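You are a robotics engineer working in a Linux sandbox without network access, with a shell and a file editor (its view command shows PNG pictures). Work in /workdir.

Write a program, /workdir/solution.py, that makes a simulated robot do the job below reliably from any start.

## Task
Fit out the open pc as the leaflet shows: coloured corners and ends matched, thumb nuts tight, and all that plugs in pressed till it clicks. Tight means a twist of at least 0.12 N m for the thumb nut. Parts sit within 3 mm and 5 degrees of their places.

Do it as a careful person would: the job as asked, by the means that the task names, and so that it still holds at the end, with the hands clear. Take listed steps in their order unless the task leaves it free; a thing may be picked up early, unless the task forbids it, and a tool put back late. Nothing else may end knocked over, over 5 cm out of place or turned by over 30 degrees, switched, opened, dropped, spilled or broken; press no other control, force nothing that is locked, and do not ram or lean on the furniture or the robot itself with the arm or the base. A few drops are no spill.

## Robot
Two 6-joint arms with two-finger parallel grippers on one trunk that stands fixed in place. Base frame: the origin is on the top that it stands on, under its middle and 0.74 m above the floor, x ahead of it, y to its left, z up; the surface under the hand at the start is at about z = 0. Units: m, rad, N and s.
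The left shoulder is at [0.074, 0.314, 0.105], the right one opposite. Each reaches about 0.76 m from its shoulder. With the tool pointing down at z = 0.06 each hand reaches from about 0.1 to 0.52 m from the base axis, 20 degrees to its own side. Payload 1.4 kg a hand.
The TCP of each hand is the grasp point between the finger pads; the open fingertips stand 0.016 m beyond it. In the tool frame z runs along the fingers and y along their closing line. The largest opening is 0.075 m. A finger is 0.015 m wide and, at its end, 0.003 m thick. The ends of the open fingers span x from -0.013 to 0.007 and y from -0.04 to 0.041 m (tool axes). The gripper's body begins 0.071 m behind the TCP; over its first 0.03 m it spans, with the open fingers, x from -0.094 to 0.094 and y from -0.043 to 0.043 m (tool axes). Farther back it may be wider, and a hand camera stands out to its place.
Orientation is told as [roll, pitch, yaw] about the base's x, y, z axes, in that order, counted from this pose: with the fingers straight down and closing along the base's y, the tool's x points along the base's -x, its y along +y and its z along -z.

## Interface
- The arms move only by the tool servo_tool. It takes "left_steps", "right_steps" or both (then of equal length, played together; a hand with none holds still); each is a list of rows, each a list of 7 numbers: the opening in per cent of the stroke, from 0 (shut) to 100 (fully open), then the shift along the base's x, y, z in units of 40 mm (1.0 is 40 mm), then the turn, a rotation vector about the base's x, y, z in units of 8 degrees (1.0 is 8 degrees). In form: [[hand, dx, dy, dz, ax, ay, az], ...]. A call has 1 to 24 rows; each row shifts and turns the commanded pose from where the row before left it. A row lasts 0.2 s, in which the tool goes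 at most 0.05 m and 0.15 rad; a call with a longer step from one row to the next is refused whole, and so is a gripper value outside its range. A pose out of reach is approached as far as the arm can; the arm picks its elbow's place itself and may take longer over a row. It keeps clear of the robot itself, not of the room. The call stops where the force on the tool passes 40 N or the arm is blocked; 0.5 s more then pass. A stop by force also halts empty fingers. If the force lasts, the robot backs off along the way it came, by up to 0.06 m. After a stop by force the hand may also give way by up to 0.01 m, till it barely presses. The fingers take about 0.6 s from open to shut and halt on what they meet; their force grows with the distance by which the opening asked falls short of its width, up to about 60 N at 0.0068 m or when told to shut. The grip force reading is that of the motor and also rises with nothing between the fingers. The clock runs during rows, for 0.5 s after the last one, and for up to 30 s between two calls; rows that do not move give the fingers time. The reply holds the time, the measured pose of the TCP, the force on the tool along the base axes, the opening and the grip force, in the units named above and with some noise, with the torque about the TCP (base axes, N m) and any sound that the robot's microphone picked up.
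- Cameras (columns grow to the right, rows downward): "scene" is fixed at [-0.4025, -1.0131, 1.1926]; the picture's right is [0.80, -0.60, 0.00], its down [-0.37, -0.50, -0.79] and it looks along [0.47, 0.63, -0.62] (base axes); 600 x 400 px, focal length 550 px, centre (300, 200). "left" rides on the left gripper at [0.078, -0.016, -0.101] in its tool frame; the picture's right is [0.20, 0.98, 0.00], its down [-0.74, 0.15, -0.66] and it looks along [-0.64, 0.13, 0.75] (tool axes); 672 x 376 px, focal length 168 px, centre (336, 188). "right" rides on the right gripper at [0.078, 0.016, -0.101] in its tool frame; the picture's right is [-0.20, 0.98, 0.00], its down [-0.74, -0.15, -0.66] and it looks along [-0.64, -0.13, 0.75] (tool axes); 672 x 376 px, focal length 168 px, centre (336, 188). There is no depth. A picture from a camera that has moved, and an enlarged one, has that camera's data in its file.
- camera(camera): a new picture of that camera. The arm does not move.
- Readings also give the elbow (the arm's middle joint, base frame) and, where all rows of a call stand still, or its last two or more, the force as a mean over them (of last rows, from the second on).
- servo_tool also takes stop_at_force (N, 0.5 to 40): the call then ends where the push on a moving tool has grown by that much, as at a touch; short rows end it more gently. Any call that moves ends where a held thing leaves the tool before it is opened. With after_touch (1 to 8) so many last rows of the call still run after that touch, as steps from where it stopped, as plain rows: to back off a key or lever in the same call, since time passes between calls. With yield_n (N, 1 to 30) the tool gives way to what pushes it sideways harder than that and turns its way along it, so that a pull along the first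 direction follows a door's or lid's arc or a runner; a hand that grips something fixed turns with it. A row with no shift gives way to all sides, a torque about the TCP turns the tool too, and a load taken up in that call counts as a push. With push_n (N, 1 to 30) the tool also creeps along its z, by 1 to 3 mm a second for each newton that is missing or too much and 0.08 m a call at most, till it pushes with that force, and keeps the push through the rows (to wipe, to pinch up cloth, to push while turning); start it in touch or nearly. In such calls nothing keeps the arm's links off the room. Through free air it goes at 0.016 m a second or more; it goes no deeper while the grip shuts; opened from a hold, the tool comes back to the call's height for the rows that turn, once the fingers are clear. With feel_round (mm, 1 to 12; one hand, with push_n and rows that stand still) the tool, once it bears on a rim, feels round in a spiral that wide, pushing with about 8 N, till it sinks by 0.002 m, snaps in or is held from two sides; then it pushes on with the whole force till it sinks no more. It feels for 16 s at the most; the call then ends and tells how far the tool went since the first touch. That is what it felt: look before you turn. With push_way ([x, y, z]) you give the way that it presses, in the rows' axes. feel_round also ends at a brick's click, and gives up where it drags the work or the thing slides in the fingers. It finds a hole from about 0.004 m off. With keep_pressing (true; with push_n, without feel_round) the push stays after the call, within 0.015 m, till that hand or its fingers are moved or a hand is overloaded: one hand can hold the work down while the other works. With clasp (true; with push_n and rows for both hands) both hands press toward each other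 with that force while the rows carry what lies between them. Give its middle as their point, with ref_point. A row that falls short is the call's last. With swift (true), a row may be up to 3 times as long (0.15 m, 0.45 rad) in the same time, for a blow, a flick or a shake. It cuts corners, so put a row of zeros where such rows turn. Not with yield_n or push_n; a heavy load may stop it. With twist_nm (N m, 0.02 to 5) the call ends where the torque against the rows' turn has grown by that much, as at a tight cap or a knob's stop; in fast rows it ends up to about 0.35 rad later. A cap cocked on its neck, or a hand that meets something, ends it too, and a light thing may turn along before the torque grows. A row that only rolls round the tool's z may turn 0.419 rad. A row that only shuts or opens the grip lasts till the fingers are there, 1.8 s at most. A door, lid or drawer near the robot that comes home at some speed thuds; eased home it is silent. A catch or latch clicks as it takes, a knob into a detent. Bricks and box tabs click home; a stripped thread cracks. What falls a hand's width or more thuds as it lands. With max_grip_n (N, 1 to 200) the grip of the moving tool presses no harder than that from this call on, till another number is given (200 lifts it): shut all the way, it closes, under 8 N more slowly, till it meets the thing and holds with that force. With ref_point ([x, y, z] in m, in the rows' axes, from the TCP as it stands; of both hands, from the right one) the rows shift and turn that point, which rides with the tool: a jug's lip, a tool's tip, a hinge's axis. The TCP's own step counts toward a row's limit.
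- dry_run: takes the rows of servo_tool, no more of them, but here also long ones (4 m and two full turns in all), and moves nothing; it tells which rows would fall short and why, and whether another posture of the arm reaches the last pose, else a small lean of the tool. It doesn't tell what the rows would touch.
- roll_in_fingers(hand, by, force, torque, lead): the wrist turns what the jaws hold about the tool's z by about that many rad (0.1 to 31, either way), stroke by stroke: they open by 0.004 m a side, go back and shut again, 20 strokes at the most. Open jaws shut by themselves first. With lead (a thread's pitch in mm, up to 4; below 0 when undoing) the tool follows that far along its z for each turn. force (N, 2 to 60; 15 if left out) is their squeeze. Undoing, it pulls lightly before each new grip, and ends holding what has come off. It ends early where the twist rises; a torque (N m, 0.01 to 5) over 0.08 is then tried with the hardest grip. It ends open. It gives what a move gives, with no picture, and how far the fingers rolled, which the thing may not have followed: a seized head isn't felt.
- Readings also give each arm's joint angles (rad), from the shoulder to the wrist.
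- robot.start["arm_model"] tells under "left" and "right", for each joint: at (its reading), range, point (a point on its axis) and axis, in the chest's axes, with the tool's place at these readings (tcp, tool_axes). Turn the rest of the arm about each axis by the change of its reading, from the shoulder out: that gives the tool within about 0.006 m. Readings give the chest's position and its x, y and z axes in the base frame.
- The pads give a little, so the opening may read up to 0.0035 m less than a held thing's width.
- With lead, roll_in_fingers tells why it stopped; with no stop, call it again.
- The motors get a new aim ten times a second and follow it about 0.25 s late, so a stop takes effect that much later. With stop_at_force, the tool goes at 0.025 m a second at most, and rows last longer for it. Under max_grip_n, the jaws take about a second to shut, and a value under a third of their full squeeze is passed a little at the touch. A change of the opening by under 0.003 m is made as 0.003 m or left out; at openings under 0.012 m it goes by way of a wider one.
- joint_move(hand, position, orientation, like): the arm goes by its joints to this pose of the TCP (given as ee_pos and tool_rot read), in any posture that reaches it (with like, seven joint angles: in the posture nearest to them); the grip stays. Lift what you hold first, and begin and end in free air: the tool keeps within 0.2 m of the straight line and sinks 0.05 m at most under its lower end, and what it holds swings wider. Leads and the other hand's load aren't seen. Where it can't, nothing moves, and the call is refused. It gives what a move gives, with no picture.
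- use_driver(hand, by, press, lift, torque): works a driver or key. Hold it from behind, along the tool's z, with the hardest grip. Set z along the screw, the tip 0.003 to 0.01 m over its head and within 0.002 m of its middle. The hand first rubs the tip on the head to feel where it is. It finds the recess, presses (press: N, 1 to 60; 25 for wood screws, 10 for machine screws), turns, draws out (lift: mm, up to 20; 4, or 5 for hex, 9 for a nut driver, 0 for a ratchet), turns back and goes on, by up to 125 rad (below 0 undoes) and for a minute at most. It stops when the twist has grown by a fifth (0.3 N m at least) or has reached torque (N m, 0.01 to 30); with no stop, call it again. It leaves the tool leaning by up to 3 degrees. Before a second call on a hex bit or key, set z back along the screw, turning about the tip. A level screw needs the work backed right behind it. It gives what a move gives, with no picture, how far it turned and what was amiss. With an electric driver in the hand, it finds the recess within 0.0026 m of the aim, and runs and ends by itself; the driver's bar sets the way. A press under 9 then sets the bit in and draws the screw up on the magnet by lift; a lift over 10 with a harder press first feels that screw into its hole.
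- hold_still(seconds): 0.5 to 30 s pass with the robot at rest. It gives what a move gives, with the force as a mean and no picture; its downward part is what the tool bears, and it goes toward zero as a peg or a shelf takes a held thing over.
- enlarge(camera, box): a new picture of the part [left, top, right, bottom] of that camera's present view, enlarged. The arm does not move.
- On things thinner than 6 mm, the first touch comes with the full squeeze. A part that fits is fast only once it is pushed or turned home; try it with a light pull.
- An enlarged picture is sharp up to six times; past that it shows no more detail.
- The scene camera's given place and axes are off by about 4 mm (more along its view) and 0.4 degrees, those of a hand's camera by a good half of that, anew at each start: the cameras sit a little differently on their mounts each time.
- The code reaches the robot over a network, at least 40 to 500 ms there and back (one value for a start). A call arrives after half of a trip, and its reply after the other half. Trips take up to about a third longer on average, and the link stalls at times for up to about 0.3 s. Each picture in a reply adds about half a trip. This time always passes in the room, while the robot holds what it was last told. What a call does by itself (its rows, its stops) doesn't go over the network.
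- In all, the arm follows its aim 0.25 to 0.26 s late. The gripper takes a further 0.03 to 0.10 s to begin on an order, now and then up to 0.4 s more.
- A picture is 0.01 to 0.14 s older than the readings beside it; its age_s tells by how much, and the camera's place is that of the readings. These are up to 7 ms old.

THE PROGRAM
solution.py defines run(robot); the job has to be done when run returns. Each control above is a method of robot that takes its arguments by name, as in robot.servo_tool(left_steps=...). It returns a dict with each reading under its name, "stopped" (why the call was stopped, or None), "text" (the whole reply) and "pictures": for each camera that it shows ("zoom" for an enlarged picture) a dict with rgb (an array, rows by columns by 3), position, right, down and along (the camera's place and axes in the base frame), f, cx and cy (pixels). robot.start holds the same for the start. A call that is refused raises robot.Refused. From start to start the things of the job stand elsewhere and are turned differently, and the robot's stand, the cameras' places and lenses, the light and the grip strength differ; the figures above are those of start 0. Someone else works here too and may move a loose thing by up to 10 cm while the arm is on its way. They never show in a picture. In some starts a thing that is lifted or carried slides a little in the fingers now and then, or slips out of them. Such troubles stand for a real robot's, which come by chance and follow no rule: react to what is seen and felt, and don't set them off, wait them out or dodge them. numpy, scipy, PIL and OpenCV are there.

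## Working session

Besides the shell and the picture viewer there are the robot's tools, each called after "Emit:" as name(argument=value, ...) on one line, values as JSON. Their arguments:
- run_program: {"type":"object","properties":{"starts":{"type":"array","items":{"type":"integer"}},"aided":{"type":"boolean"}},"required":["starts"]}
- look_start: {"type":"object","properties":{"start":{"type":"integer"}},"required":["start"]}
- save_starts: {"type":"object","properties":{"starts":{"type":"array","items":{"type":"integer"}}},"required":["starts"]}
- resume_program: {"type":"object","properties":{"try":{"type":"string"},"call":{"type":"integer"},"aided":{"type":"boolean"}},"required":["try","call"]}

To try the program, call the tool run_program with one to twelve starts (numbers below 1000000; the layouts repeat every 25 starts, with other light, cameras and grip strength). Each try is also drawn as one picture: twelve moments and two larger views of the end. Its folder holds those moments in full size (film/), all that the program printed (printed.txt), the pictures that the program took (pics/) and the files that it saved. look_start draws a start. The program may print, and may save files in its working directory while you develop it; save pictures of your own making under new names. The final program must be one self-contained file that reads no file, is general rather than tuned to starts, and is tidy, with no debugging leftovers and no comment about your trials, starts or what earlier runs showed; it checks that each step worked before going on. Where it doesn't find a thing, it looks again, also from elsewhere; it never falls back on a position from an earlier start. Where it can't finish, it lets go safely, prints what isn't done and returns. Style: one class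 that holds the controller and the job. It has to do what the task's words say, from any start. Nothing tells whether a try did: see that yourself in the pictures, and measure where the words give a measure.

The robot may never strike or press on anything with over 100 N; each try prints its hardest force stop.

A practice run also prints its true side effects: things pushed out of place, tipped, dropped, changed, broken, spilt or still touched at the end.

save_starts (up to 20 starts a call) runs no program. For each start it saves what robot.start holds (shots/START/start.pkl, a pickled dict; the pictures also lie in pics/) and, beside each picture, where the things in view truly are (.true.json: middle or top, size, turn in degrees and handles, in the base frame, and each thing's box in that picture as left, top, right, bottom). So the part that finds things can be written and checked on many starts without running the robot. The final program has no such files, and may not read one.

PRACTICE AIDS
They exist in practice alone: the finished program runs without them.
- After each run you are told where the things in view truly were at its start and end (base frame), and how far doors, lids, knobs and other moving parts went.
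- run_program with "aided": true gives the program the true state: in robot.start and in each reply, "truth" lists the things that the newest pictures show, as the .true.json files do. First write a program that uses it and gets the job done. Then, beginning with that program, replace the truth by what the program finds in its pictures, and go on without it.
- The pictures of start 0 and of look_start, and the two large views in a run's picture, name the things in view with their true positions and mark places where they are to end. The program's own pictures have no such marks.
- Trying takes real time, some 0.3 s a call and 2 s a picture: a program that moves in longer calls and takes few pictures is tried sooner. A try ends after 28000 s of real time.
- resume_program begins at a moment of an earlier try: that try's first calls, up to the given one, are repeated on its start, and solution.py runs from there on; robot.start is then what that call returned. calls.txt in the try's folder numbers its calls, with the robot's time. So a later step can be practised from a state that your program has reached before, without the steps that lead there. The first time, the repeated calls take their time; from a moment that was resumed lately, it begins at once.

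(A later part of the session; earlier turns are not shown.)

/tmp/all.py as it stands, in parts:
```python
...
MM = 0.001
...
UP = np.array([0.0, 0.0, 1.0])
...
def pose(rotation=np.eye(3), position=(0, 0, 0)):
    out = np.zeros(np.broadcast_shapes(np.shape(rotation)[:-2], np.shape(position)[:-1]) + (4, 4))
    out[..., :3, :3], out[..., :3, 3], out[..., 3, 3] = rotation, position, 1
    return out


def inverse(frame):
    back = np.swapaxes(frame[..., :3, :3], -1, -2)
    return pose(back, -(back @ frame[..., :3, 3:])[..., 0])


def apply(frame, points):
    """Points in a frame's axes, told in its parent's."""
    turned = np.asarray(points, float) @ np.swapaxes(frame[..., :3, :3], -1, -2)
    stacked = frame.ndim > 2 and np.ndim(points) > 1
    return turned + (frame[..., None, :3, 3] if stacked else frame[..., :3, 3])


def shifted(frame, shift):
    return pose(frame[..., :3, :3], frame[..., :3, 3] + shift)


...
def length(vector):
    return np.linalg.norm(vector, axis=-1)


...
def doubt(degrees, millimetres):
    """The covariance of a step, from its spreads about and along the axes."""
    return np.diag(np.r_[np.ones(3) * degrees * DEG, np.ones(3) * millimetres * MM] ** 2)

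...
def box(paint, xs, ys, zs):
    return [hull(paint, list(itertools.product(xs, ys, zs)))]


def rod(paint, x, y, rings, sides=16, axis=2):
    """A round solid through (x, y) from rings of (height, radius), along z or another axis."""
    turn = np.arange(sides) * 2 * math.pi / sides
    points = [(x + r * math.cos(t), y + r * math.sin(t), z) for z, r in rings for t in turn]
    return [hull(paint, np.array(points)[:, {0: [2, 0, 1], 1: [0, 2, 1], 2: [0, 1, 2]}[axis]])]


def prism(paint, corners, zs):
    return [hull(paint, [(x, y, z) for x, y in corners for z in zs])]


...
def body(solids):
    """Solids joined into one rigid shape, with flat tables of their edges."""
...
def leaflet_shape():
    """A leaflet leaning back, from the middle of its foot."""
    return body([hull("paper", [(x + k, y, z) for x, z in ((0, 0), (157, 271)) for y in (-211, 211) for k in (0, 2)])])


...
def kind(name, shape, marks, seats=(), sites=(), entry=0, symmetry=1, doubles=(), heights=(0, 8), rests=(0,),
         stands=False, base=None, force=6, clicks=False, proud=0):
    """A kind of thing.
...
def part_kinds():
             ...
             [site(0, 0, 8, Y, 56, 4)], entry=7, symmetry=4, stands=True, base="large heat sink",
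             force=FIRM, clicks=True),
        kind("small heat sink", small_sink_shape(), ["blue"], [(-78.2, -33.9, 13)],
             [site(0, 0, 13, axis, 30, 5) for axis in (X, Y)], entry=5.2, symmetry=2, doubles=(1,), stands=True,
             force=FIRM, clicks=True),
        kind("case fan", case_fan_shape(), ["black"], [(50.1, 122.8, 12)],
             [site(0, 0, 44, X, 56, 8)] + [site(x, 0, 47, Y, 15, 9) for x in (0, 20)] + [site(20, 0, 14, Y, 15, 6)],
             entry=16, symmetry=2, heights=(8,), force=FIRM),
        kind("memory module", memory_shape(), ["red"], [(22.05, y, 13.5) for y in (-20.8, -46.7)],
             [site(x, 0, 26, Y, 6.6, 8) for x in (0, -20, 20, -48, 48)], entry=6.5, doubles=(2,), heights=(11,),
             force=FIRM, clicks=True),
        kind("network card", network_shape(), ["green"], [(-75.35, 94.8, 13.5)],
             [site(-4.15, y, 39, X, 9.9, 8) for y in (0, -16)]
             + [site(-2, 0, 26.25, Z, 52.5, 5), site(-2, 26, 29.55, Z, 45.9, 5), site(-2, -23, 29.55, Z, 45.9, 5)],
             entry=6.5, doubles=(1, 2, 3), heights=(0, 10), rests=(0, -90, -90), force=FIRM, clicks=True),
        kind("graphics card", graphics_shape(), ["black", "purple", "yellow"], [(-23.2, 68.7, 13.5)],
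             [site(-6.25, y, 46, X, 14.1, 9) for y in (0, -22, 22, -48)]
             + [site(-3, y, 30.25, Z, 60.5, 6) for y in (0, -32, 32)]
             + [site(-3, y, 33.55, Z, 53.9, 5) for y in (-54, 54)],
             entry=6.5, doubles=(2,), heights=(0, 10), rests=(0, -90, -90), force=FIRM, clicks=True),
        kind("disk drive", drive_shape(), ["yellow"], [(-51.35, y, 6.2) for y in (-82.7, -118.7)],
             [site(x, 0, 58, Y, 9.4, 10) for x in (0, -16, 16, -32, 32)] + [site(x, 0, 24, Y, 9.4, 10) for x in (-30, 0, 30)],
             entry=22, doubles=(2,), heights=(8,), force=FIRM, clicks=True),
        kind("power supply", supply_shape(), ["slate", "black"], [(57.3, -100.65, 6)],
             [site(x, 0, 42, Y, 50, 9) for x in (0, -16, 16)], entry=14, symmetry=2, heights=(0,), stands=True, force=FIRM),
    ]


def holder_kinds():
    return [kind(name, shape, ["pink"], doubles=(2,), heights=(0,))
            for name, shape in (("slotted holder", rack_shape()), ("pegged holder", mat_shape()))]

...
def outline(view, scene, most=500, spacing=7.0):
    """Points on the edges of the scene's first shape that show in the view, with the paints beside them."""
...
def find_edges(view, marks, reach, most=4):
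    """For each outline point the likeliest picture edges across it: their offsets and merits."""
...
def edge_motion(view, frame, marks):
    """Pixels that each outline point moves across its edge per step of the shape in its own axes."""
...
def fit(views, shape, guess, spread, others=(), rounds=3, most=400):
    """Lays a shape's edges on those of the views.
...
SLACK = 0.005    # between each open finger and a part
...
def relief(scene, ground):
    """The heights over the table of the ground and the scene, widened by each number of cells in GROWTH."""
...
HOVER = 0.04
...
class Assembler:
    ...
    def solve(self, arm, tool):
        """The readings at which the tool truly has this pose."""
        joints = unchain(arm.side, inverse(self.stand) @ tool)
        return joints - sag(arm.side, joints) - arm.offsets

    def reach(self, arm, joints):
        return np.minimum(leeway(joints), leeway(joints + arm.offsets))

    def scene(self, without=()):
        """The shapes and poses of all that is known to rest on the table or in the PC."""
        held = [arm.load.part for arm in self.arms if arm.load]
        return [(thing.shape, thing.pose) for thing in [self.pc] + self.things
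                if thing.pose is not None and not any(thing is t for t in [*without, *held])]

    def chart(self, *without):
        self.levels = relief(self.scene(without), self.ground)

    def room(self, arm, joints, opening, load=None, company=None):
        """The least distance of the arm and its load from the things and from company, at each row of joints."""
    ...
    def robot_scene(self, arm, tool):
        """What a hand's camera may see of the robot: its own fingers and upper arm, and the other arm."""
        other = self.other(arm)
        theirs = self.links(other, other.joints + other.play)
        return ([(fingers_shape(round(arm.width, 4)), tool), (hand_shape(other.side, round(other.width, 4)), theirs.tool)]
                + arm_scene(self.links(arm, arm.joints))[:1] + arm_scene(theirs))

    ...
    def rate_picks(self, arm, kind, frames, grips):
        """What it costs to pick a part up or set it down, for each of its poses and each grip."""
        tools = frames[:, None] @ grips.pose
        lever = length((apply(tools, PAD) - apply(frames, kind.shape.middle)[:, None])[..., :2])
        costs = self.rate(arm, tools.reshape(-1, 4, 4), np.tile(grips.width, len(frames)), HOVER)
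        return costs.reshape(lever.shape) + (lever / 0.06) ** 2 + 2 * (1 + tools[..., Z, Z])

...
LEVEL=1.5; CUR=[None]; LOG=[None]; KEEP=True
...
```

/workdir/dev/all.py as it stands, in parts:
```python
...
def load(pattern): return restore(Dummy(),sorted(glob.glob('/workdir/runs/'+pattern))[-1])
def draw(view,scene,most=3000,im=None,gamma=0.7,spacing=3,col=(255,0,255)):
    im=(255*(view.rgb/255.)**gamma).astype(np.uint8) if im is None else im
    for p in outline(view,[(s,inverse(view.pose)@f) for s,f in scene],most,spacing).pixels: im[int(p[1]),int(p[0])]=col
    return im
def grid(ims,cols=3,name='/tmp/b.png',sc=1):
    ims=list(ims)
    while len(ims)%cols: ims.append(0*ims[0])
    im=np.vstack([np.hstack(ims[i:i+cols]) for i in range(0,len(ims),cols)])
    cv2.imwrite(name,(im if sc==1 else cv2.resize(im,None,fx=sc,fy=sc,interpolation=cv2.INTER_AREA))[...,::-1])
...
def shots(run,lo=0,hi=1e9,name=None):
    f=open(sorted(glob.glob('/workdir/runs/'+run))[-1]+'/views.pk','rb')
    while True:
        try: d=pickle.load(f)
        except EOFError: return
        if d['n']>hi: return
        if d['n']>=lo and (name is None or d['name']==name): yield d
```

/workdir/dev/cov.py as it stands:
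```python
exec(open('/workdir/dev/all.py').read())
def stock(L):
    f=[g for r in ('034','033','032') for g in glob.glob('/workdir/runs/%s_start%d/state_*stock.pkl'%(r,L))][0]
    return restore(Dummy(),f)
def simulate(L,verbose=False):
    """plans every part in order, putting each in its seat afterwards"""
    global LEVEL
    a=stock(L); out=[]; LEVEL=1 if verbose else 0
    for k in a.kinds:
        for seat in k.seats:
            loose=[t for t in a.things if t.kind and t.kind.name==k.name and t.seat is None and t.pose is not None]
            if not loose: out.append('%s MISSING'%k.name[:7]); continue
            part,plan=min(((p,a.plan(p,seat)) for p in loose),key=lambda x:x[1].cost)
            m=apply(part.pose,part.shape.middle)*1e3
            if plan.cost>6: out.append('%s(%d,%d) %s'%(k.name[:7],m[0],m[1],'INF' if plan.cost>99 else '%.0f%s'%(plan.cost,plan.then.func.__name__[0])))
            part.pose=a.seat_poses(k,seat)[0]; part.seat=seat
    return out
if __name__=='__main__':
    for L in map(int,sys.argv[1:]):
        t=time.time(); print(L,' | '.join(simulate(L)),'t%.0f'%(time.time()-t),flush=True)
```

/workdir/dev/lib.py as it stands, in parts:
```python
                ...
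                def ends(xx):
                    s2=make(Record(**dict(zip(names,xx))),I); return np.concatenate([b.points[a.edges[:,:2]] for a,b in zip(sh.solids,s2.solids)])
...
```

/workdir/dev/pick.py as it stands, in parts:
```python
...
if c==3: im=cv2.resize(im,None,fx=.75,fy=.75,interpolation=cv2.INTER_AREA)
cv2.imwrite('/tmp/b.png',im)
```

```bash
cd /workdir; cat > dev/why.py <<'E'
__name__='x'
exec(open('/workdir/dev/cov.py').read())
def why(a,p):
    out=[]
    for arm in a.arms:
        tools=p.pose@p.kind.grips.pose; w=p.kind.grips.width
        j=a.solve(arm,tools); e=np.minimum(a.reach(arm,j),a.reach(arm,a.solve(arm,shifted(tools,HOVER*UP))))
        ok=(e>0.03)&(tools[:,Z,Z]<-.5)&(np.abs(tools[:,Z,Y])<.75); r=[ok.sum()]
        if ok.any():
            for lv in (relief([],0*a.ground),relief([],a.fixtures),relief(a.scene([p]),a.fixtures),relief(a.scene([p]),a.ground)):
                a.levels=lv; room=a.room(arm,j[ok],w[ok]+2*SLACK); r.append('%d/%.1f'%((room>.5*MM).sum(),room.max()*1e3))
        out.append(' '.join(map(str,r)))
    return ' || '.join(out)
for L in map(int,sys.argv[1:]):
    a=stock(L); LEVEL=0
    for k in a.kinds:
        for p in [t for t in a.things if t.kind and t.kind.name==k.name and t.pose is not None]:
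            a.chart(p)
            if not any(np.isfinite(a.rate_picks(arm,k,p.pose[None],k.grips)).any() for arm in a.arms):
                print(L,k.name[:9],np.round(apply(p.pose,p.shape.middle)*1e3),why(a,p),flush=True)
        for p in [t for t in a.things if t.kind and t.kind.name==k.name]: p.pose=None
E
(python3 dev/why.py 0 1 2 3 4 5 6 7 8 9 > /tmp/c1.txt 2>&1 &  python3 dev/why.py 10 11 12 13 14 15 16 17 18 19 > /tmp/c2.txt 2>&1; wait); echo "reach  table fixtures things clutter"; cat /tmp/c1.txt /tmp/c2.txt
```

```text
reach  table fixtures things clutter
0 thumb nut [102.  55.   7.] 134 0/-0.5 0/-0.5 0/-0.5 0/-0.5 || 86 0/-0.3 0/-0.3 0/-0.3 0/-0.3
0 red coole [ 613. -168.    7.] 0 || 8 0/-3.5 0/-3.5 0/-227.8 0/-227.8
0 network c [564. 391.   6.] 8 5/13.4 5/13.4 0/0.4 0/0.4 || 0
1 thumb nut [ 168. -270.    5.] 64 0/-6.1 0/-6.1 0/-6.6 0/-6.6 || 118 0/-1.6 0/-1.6 0/-5.5 0/-5.5
2 thumb nut [ 508. -152.    6.] 0 || 52 0/-0.5 0/-0.5 0/-1.3 0/-1.3
2 graphics  [516. 143.  10.] 29 21/19.0 21/19.0 0/-233.6 0/-233.6 || 2 0/-36.8 0/-36.8 0/-246.6 0/-246.6
2 power sup [ 648. -217.   26.] 0 || 0
3 processor [663. 575.  28.] 0 || 0
3 thumb nut [ 194. -275.    5.] 28 0/-4.5 0/-4.5 0/-4.5 0/-4.5 || 150 0/-2.1 0/-2.1 0/-2.1 0/-2.3
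3 thumb nut [ 137. -174.    5.] 58 0/-0.5 0/-0.5 0/-0.5 0/-0.5 || 150 0/-0.3 0/-0.3 0/-0.3 0/-0.3
3 disk driv [545. 497.  45.] 32 28/65.6 28/65.6 0/0.0 0/0.0 || 0
3 power sup [ 614. -149.   25.] 0 || 0
4 thumb nut [506. -68.   7.] 26 0/-1.7 0/-1.7 0/-3.7 0/-3.7 || 74 0/-2.1 0/-2.1 0/-2.1 0/-2.1
5 thumb nut [ 193. -246.    6.] 30 0/-1.1 0/-1.1 0/-4.9 0/-4.9 || 126 2/2.6 2/2.6 0/-4.7 0/-4.7
5 thumb nut [ 142. -252.    5.] 30 0/-4.8 0/-4.8 0/-4.8 0/-4.8 || 142 0/-3.1 0/-3.1 0/-3.1 0/-3.1
6 thumb nut [197. 100.   6.] 124 0/-0.1 0/-0.1 0/-0.1 0/-0.1 || 66 0/-0.1 0/-0.1 0/-0.1 0/-0.1
6 small hea [ 612. -238.   10.] 0 || 6 4/13.1 4/13.1 0/-11.9 0/-11.9
6 disk driv [492. 326.  46.] 33 33/78.4 33/78.4 0/0.0 0/0.0 || 0
7 thumb nut [ 375. -328.    6.] 10 0/-12.5 0/-12.5 0/-12.5 0/-12.5 || 152 0/-1.4 0/-1.4 0/-1.4 0/-1.4
7 small hea [ 636. -307.    9.] 0 || 10 2/0.7 2/0.7 0/-26.4 0/-26.4
8 thumb nut [  71. -108.    8.] 66 8/4.4 0/-1.6 0/-1.6 0/-1.6 || 92 2/3.6 2/3.6 2/3.6 0/0.0
8 power sup [ 532. -349.   27.] 0 || 40 40/60.1 40/60.1 0/-173.6 0/-173.6
9 thumb nut [ 152. -224.    7.] 52 0/-1.2 0/-1.2 0/-1.2 0/-1.2 || 162 0/0.4 0/0.4 0/0.4 0/0.4
10 thumb nut [163.  82.   5.] 146 0/-1.8 0/-1.8 0/-1.8 0/-1.8 || 144 0/-1.9 0/-1.9 0/-1.9 0/-1.9
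10 thumb nut [185. -26.   4.] 78 0/-1.6 0/-1.6 0/-1.6 0/-1.6 || 76 0/-1.7 0/-1.7 0/-1.7 0/-1.7
10 thumb nut [ 375. -122.    7.] 50 0/-0.9 0/-0.9 0/-0.9 0/-0.9 || 86 0/0.1 0/0.1 0/0.1 0/0.1
10 network c [422. 456.  25.] 0 || 0
11 thumb nut [663. 105.   5.] 14 0/-6.5 0/-6.5 0/-227.7 0/-227.7 || 0
12 thumb nut [ 440. -169.    6.] 34 0/-2.4 0/-2.4 0/-2.4 0/-2.4 || 66 0/-0.4 0/-0.4 0/-0.4 0/-0.4
12 red coole [ 549. -192.    5.] 0 || 14 2/0.5 2/0.5 0/0.3 0/0.3
13 processor [541. 222.  21.] 8 6/38.0 6/38.0 0/-58.2 0/-58.2 || 0
13 thumb nut [ 188. -229.   13.] 64 16/13.0 16/13.0 0/-1.1 0/-1.1 || 140 14/12.9 14/12.9 0/-1.0 0/-1.0
13 thumb nut [173. -58.   5.] 74 0/-1.1 0/-1.1 0/-1.1 0/-1.1 || 116 0/-1.0 0/-1.0 0/-1.0 0/-1.0
13 graphics  [ 682. -404.   25.] 0 || 1 0/-20.0 0/-20.0 0/-248.6 0/-248.6
14 thumb nut [152. 239.   6.] 156 4/5.2 4/4.0 0/-4.8 0/-4.8 || 50 0/0.1 0/0.1 0/-5.2 0/-5.2
14 thumb nut [107.  22.   5.] 168 0/-1.6 0/-1.6 0/-1.6 0/-1.6 || 124 0/-0.4 0/-1.3 0/-1.3 0/-1.3
14 thumb nut [150. 226.  13.] 116 18/9.1 18/9.1 0/-2.0 0/-2.0 || 36 14/17.6 14/17.6 0/-1.7 0/-1.7
14 graphics  [492. 493.  10.] 31 23/17.2 23/17.2 0/-232.6 0/-232.6 || 0
15 thumb nut [175.  62.   6.] 92 0/-0.3 0/-0.3 0/-0.3 0/-0.3 || 74 0/-0.4 0/-0.4 0/-0.4 0/-0.4
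15 thumb nut [ 466. -412.   10.] 0 || 76 20/8.0 20/8.0 4/2.4 0/-2.4
15 thumb nut [504. -92.   6.] 60 0/-0.9 0/-0.9 0/-4.7 0/-4.7 || 64 2/1.0 2/1.0 0/-1.9 0/-1.9
15 red coole [ 547. -214.    4.] 0 || 18 0/-0.7 0/-0.7 0/-4.0 0/-4.0
15 network c [536. 311.  22.] 3 3/54.8 3/54.8 0/-163.8 0/-163.8 || 0
16 thumb nut [184. 175.   6.] 138 0/-0.7 0/-0.7 0/-0.7 0/-0.7 || 66 0/-0.8 0/-0.8 0/-0.8 0/-0.8
16 thumb nut [ 97. 107.   4.] 102 0/-2.6 0/-2.6 0/-2.6 0/-2.6 || 82 0/-2.5 0/-3.9 0/-3.9 0/-3.9
16 power sup [651.  67.  25.] 0 || 0
17 thumb nut [174.  67.   7.] 134 36/11.0 34/11.0 0/-4.8 0/-4.8 || 62 8/11.0 8/11.0 0/-12.2 0/-12.2
17 small hea [ 611. -396.    8.] 0 || 8 0/-0.5 0/-0.5 0/-47.8 0/-47.8
18 thumb nut [ 343. -100.    5.] 116 0/-3.3 0/-3.3 0/-3.4 0/-3.4 || 90 0/-2.8 0/-2.8 0/-2.8 0/-2.8
18 thumb nut [132. 324.   7.] 136 0/-1.7 0/-1.7 0/-1.7 0/-1.7 || 24 0/-24.6 0/-37.3 0/-51.5 0/-51.5
18 red coole [535. -93.   4.] 2 0/-6.9 0/-6.9 0/-6.9 0/-6.9 || 14 0/-1.0 0/-1.0 0/-2.3 0/-2.3
18 small hea [561.  15.   8.] 6 0/-0.7 0/-0.7 0/-24.8 0/-24.8 || 4 0/-0.7 0/-0.7 0/-24.8 0/-24.8
18 power sup [501.  73.  28.] 42 30/55.1 30/55.1 0/-209.4 0/-209.4 || 2 2/26.5 2/26.5 0/-120.4 0/-120.4
19 thumb nut [515.  35.   1.] 86 0/-3.5 0/-3.5 0/-15.1 0/-15.1 || 32 0/-4.5 0/-4.5 0/-15.1 0/-15.1
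```

```bash
cd /workdir; python3 - <<'E'
import cv2,numpy as np,glob
ims=[]
for L in (2,3,7,10,12,13,15,16,18,19):
    f=[g for r in ('034','033') for g in glob.glob(f'runs/{r}_start{L}/map.png')][0]
    im=cv2.imread(f); im=cv2.copyMakeBorder(im,0,0,0,580-im.shape[1],0); cv2.putText(im,str(L),(5,25),0,.9,(255,255,255),2); ims.append(im)
ims+=[0*ims[0]]*2
cv2.imwrite('/tmp/b.png',np.vstack([np.hstack(ims[i:i+3]) for i in range(0,12,3)]))
E
```

```text
(no output)
```

View /tmp/b.png

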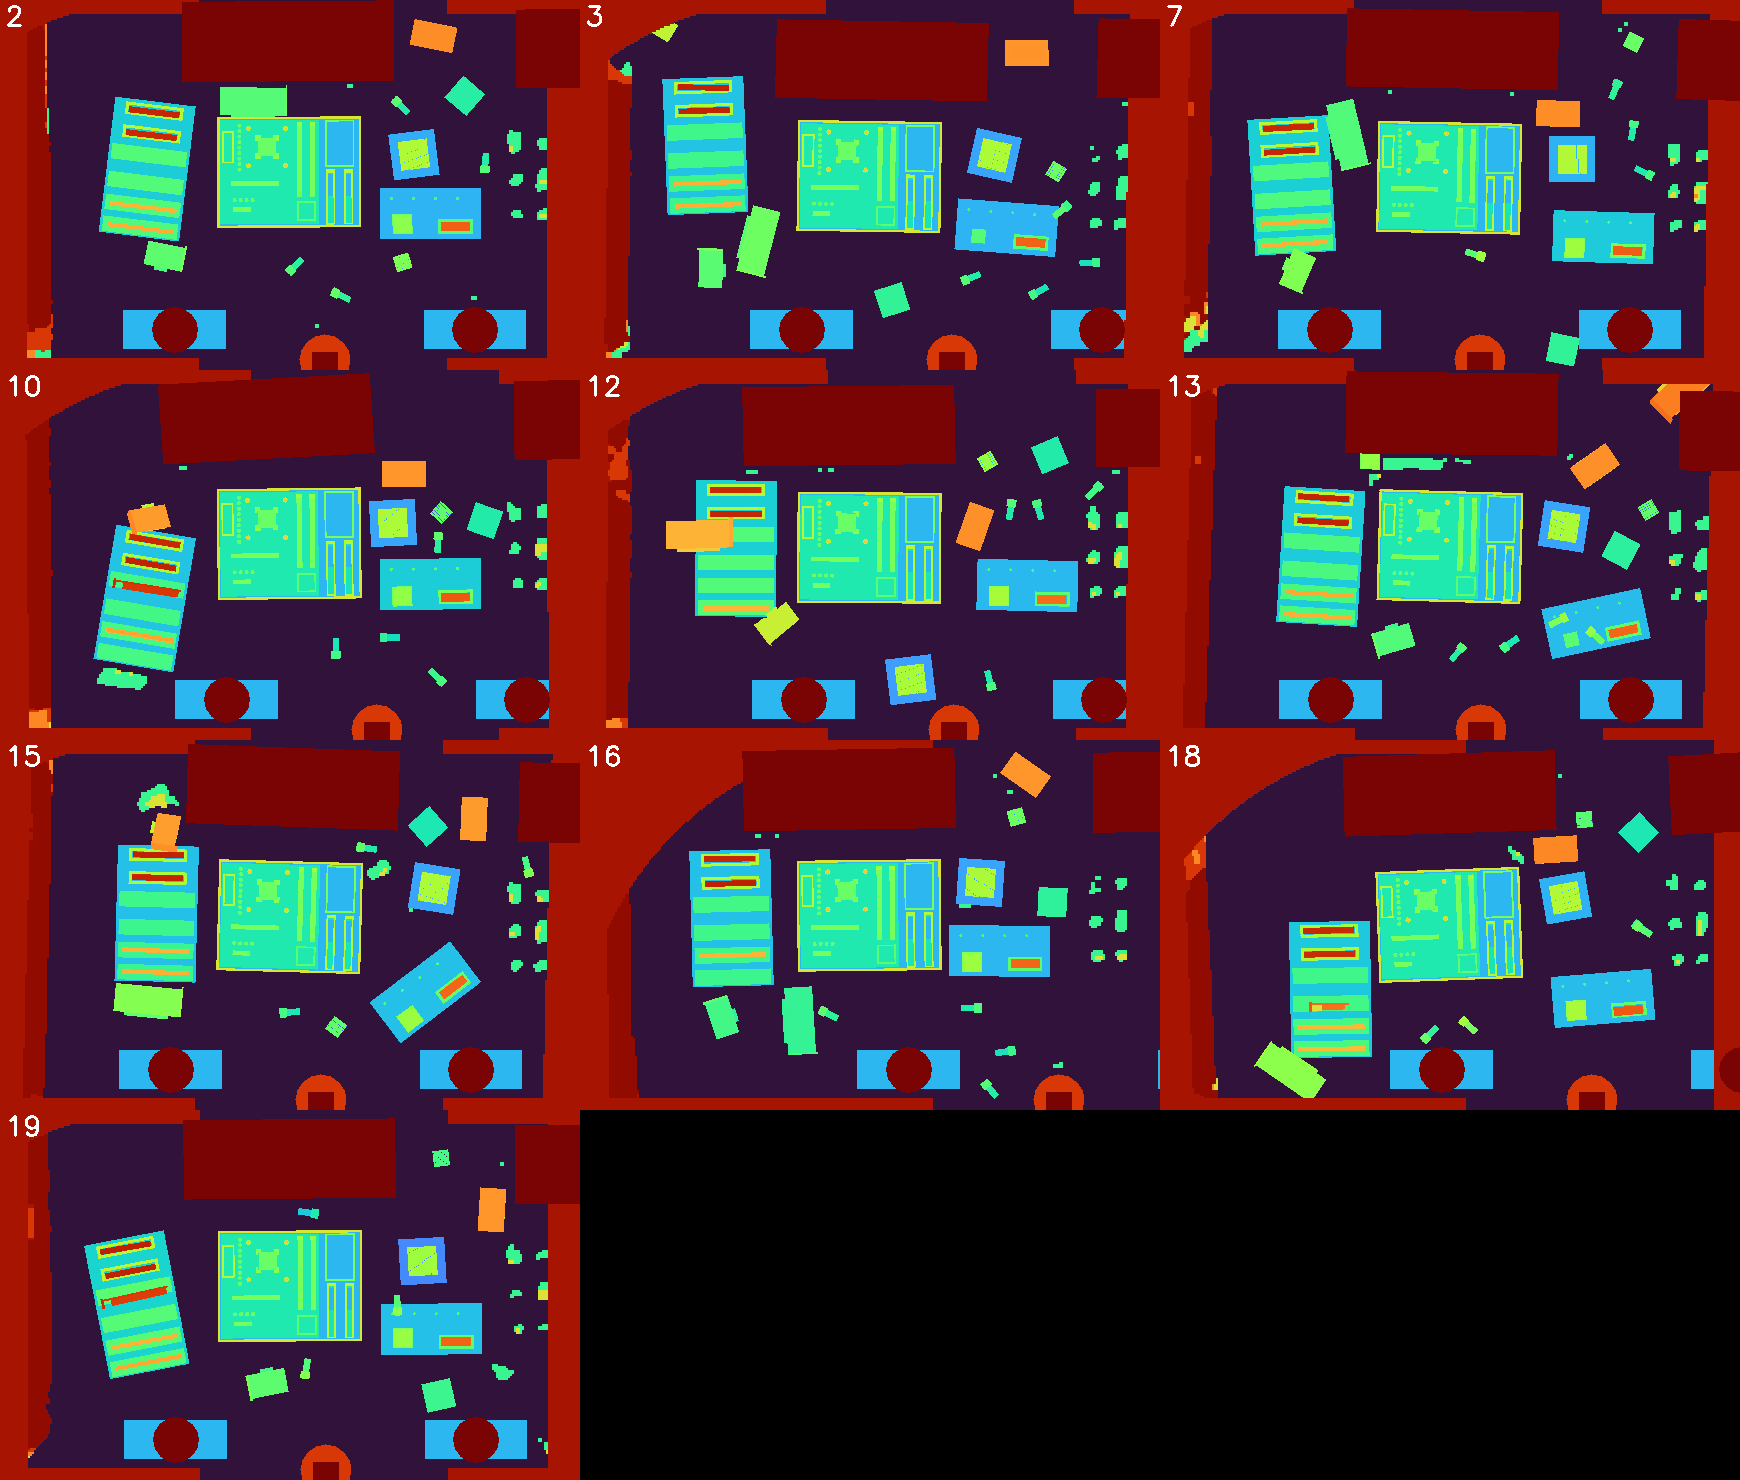

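```bash
cd /workdir; cat >> dev/all.py <<'E'
_ST={}
def unshot(run,d):
    """views, shape name, frame and others of a kept shot"""
    if run not in _ST: _ST[run]=load(run+'/state_*stock.pkl')
    a=CUR[0]=_ST[run]
    for arm,s in zip(a.arms,d['arms']): arm.__dict__.update(s)
    S={'pc':a.pc.shape,'leaflet':leaflet_shape(),**{k.name:k.shape for k in a.kinds+_HK}}
    V=[]
    for v in d['views']:
        v=Record(**v); v.arm=a.arms[v.arm=='right']; v.rgb=cv2.imdecode(v.rgb,1); v.own=a.robot_scene(v.arm,v.tool); V.append(v)
    if len(V)>1: V[1].own[1]=(V[1].own[1][0],V[0].tool)
    return V,[(S[n],f) for n,f in d['others'] if n in S]
_HK=holder_kinds()
E
cat > dev/refit.py <<'E'
exec(open('/workdir/dev/all.py').read())
def nut(p): return body(rod("yellow",0,0,[(0,p.r0),(p.z,p.r0)],24)+rod("yellow",0,0,[(p.z,p.r1),(p.h,p.r1)],24))
def memory(p): return body(box("red",(-p.L,p.w),(-p.t,p.t),(p.z0,p.z1))+box("white",(p.w,p.L2),(-p.t2,p.t2),(p.z0b,p.z1b))+box("yellow",(-p.g,p.g),(-.8,.8),(0,p.z0)))
def drive(p): return body(box("metal",(-p.L,p.L),(-p.t,p.t),(p.z0,p.z1))+box("black",(p.a,p.b),(-p.u,p.u),(0,p.z0))+box("black",(-p.L,p.w),(-p.t,p.t),(p.z1,p.z2))+box("yellow",(p.w,p.L),(-p.t,p.t),(p.z1,p.z2)))
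def graphics(p):
    s=box("black",(-.8,.8),(p.y0,p.y1),(p.z0,p.z1))+box("yellow",(-.8,.8),(p.g0,p.g1),(0,p.z0))
    s+=box("purple",(p.cx,-.8),(p.c0,p.c1),(p.cz0,p.cz1))+box("metal",(p.bx0,p.bx1),(p.y1,p.y1+1.2),(p.bz0,p.bz1))
    return body(s+rod("black",p.fy,p.fz,[(p.cx-.1,p.fr),(p.cx,p.fr)],24,X)+rod("metal",p.fy,p.fz,[(p.cx-.2,p.hr),(p.cx-.1,p.hr)],16,X))
def network(p):
    s=box("green",(-.8,.8),(p.y0,p.y1),(p.z0,p.z1))+box("yellow",(-.8,.8),(p.g0,p.g1),(0,p.z0))
    s+=box("green",(p.cx,-.8),(p.c0,p.c1),(p.cz0,p.cz1))+box("metal",(p.bx0,p.bx1),(p.y1,p.y1+1.2),(p.bz0,p.bz1))
    return body(s+box("metal",(p.px,-.8),(p.p0,p.y1),(p.pz0,p.pz1)))
def proc(p): return body(box("green",(-p.a,p.a),(-p.a,p.a),(0,p.z0))+box("metal",(-p.b,p.b),(-p.b,p.b),(p.z0,p.z1))+prism("yellow",[(-p.c,p.c),(-p.d,p.c),(-p.c,p.d)],(p.z1,p.z1+.1)))
M={'nut':('thumb nut',nut,dict(r0=5.5,r1=8.3,z=26,h=38)),
 'memory':('memory module',memory,dict(L=66,L2=66,w=44.5,t=3.3,t2=3.3,z0=6.5,z1=36,z0b=6.5,z1b=36,g=64)),
 'drive':('disk drive',drive,dict(L=50,t=4.7,z0=5,z1=71.7,z2=74.7,a=4,b=44,u=2.7,w=26.2)),
 'graphics':('graphics card',graphics,dict(y0=-65.5,y1=66.3,z0=6.6,z1=60.5,g0=-43,g1=43,cx=-13.3,c0=-61.5,c1=47.6,cz0=7.6,cz1=60,bx0=-15,bx1=3,bz0=6.6,bz1=65,fy=-11,fz=33.3,fr=22,hr=8)),
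 'network':('network card',network,dict(y0=-34.3,y1=40.2,z0=6.6,z1=52.5,g0=-12.3,g1=12.3,cx=-9.1,c0=-27.5,c1=14.3,cz0=9.7,cz1=51.6,bx0=-15,bx1=3,bz0=6.6,bz1=56.6,px=-12.7,p0=18.6,pz0=7.1,pz1=26.4)),
 'proc':('processor',proc,dict(a=19,b=17,z0=1.6,z1=4.8,c=16,d=3))}
for key in sys.argv[1:]:
    name,make,P=M[key]; data=[]
    for run in ['032_start%d'%s for s in (0,1,4,5,6,8)]:
        got=[]
        for d in shots(run):
            if d['shape']==name and (len(d['views'])>1 or d['name']=='inspect'): got.append(d)
        for d in got[::max(1,len(got)//14)]:
            V,O=unshot(run,d); O=[(s,f) for s,f in O if length(apply(f,s.middle)-d['frame'][:3,3])<.2]
            r=fit(V,make(Record(**P)),d['frame'],doubt(1,1),O,3,200)
            if r.found>.33 or key=='proc' and r.found>.2: data.append([V,r.pose,O])
    data=data[::max(1,len(data)//30)]
    def marks(shape):
        out=[]
        for V,f,O in data:
            for v in V:
                c=inverse(v.pose); m=outline(v,[(s,c@g) for s,g in [(shape,f),*v.own,*O]],300,5)
                out.append((v,c@f,m))
        return out
    for it in range(4):
        sh=make(Record(**P)); H=np.zeros((len(P),len(P))); g=np.zeros(len(P)); keys=list(P); found=[]
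        moved=[make(Record(**{**P,k:P[k]+.01})) for k in keys]
        for item in data:
            V,f,O=item; r=fit(V,sh,f,doubt(1,1),O,3,300); f=item[1]=r.pose; found.append(r.found); J=[];e=[];w=[]
            for v in V:
                c=inverse(v.pose); m=outline(v,[(s,c@x) for s,x in [(sh,f),*v.own,*O]],400,4)
                if len(m.edge)<6: continue
                mo=edge_motion(v,c@f,m); off,me=find_edges(v,m,8,4); wd=[3,2.5,2,1.5][it]; pu=me*np.exp(-.5*(off/wd)**2); tot=pu.sum(1)+.1
                a,b=sh.ends[m.edge,0],sh.ends[m.edge,1]; t=(length(m.local-a)/length(b-a))[:,None]
                cols=[]
                for s2 in moved:
                    if s2.ends.shape==sh.ends.shape and np.abs(s2.ends-sh.ends).max()<1e-4: E=s2.ends
                    else:
                        p0=np.concatenate([s.points for s in sh.solids]); p1=np.concatenate([s.points for s in s2.solids]); own=np.concatenate([np.full(len(s.points),i) for i,s in enumerate(sh.solids)])
                        E=p1[(length(sh.ends[:,:,None]-p0)+(sh.owner[:,None,None]!=own)).argmin(-1)]
                    cols.append((mo[:,3:]*((1-t)*(E[m.edge,0]-a)+t*(E[m.edge,1]-b))).sum(1)/.01)
                J.append(np.c_[mo,np.array(cols).T]); e.append((pu*off).sum(1)/np.maximum(pu.sum(1),1e-6)); w.append(pu.sum(1)/tot)
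            if not J: continue
            J,e,w=np.concatenate(J),np.concatenate(e),np.concatenate(w); w=w*min(1,100/len(w)); A=(J.T*w)@J; A[:6,:6]+=np.linalg.inv(doubt(2,2)); b=(J.T*w)@e
            S=np.linalg.solve(A[:6,:6],np.c_[A[:6,6:],b[:6]]); H+=A[6:,6:]-A[6:,:6]@S[:,:-1]; g+=b[6:]-A[6:,:6]@S[:,-1]
        d=np.linalg.solve(H+np.eye(len(P))*12,g)
        P={k:P[k]+x for k,x in zip(keys,d)}
        print(key,len(data),'found %.3f'%np.mean(found),flush=True)
    print({k:round(float(v),1) for k,v in P.items()}); print(np.sqrt(np.diag(np.linalg.inv(H+np.eye(len(P))*.1))).round(2).tolist())
    pickle.dump((P,[(d[1]) for d in data]),open('/tmp/fit_%s.pk'%key,'wb'))
    sh=make(Record(**P)); grid([draw(d[0][k],[(sh,d[1])]+d[0][k].own+d[2])[::-1,::-1] for d in data[::max(1,len(data)//6)][:6] for k in [len(d[0])-1]],3,'/tmp/fit_%s.png'%key)
E
(python3 dev/refit.py nut memory drive > /tmp/c1.txt 2>&1 &  python3 dev/refit.py graphics network proc > /tmp/c2.txt 2>&1; wait); cat /tmp/c1.txt /tmp/c2.txt
```

```text
nut 35 found 0.449
nut 35 found 0.452
nut 35 found 0.451
nut 35 found 0.452
{'r0': 5.4, 'r1': 8.3, 'z': 26.1, 'h': 38.0}
[0.01, 0.01, 0.04, 0.04]
memory 40 found 0.459
memory 40 found 0.462
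memory 40 found 0.462
memory 40 found 0.459
{'L': 65.9, 'L2': 65.9, 'w': 44.1, 't': 3.3, 't2': 3.5, 'z0': 6.0, 'z1': 35.3, 'z0b': 6.0, 'z1b': 35.3, 'g': 65.6}
[0.11, 0.11, 0.11, 0.01, 0.05, 0.05, 0.05, 0.08, 0.06, 0.11]
drive 41 found 0.552
drive 41 found 0.564
drive 41 found 0.567
drive 41 found 0.569
{'L': 49.8, 't': 4.6, 'z0': 4.4, 'z1': 70.0, 'z2': 73.5, 'a': 2.9, 'b': 42.9, 'u': 2.8, 'w': 26.1}
[0.03, 0.01, 0.09, 0.09, 0.09, 0.18, 0.19, 0.05, 0.08]
graphics 29 found 0.446
graphics 29 found 0.460
graphics 29 found 0.459
graphics 29 found 0.460
{'y0': -66.0, 'y1': 66.5, 'z0': 6.7, 'z1': 61.0, 'g0': -42.6, 'g1': 42.7, 'cx': -13.4, 'c0': -61.3, 'c1': 48.1, 'cz0': 7.5, 'cz1': 60.2, 'bx0': -14.8, 'bx1': 3.3, 'bz0': 6.6, 'bz1': 64.7, 'fy': -11.4, 'fz': 33.5, 'fr': 22.1, 'hr': 8.2}
[0.36, 0.36, 0.07, 0.1, 0.39, 0.41, 0.03, 0.36, 0.36, 0.12, 0.11, 0.07, 0.08, 0.18, 0.13, 0.36, 0.11, 0.04, 0.07]
network 14 found 0.641
network 14 found 0.644
network 14 found 0.647
network 14 found 0.650
{'y0': -34.8, 'y1': 40.4, 'z0': 6.7, 'z1': 52.8, 'g0': -12.2, 'g1': 12.5, 'cx': -9.2, 'c0': -26.7, 'c1': 13.8, 'cz0': 8.7, 'cz1': 52.1, 'bx0': -14.9, 'bx1': 3.2, 'bz0': 6.7, 'bz1': 56.7, 'px': -12.4, 'p0': 18.4, 'pz0': 7.0, 'pz1': 26.4}
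[0.5, 0.49, 0.06, 0.08, 0.5, 0.5, 0.05, 0.51, 0.51, 0.19, 0.13, 0.1, 0.1, 0.1, 0.1, 0.12, 0.52, 0.18, 0.18]
proc 38 found 0.372
proc 38 found 0.462
proc 38 found 0.466
proc 38 found 0.468
{'a': 18.8, 'b': 17.4, 'z0': 2.0, 'z1': 4.7, 'c': 16.6, 'd': 3.4}
[0.02, 0.01, 0.02, 0.03, 0.02, 0.04]
```

```bash
cd /workdir; python3 -c "
import cv2,numpy as np
ims=[cv2.imread('/tmp/fit_%s.png'%k) for k in ('nut','memory','drive')]
cv2.imwrite('/tmp/b.png',np.vstack([ims[0],ims[1][:376],ims[2][:376]]))"
```

```text
(no output)
```

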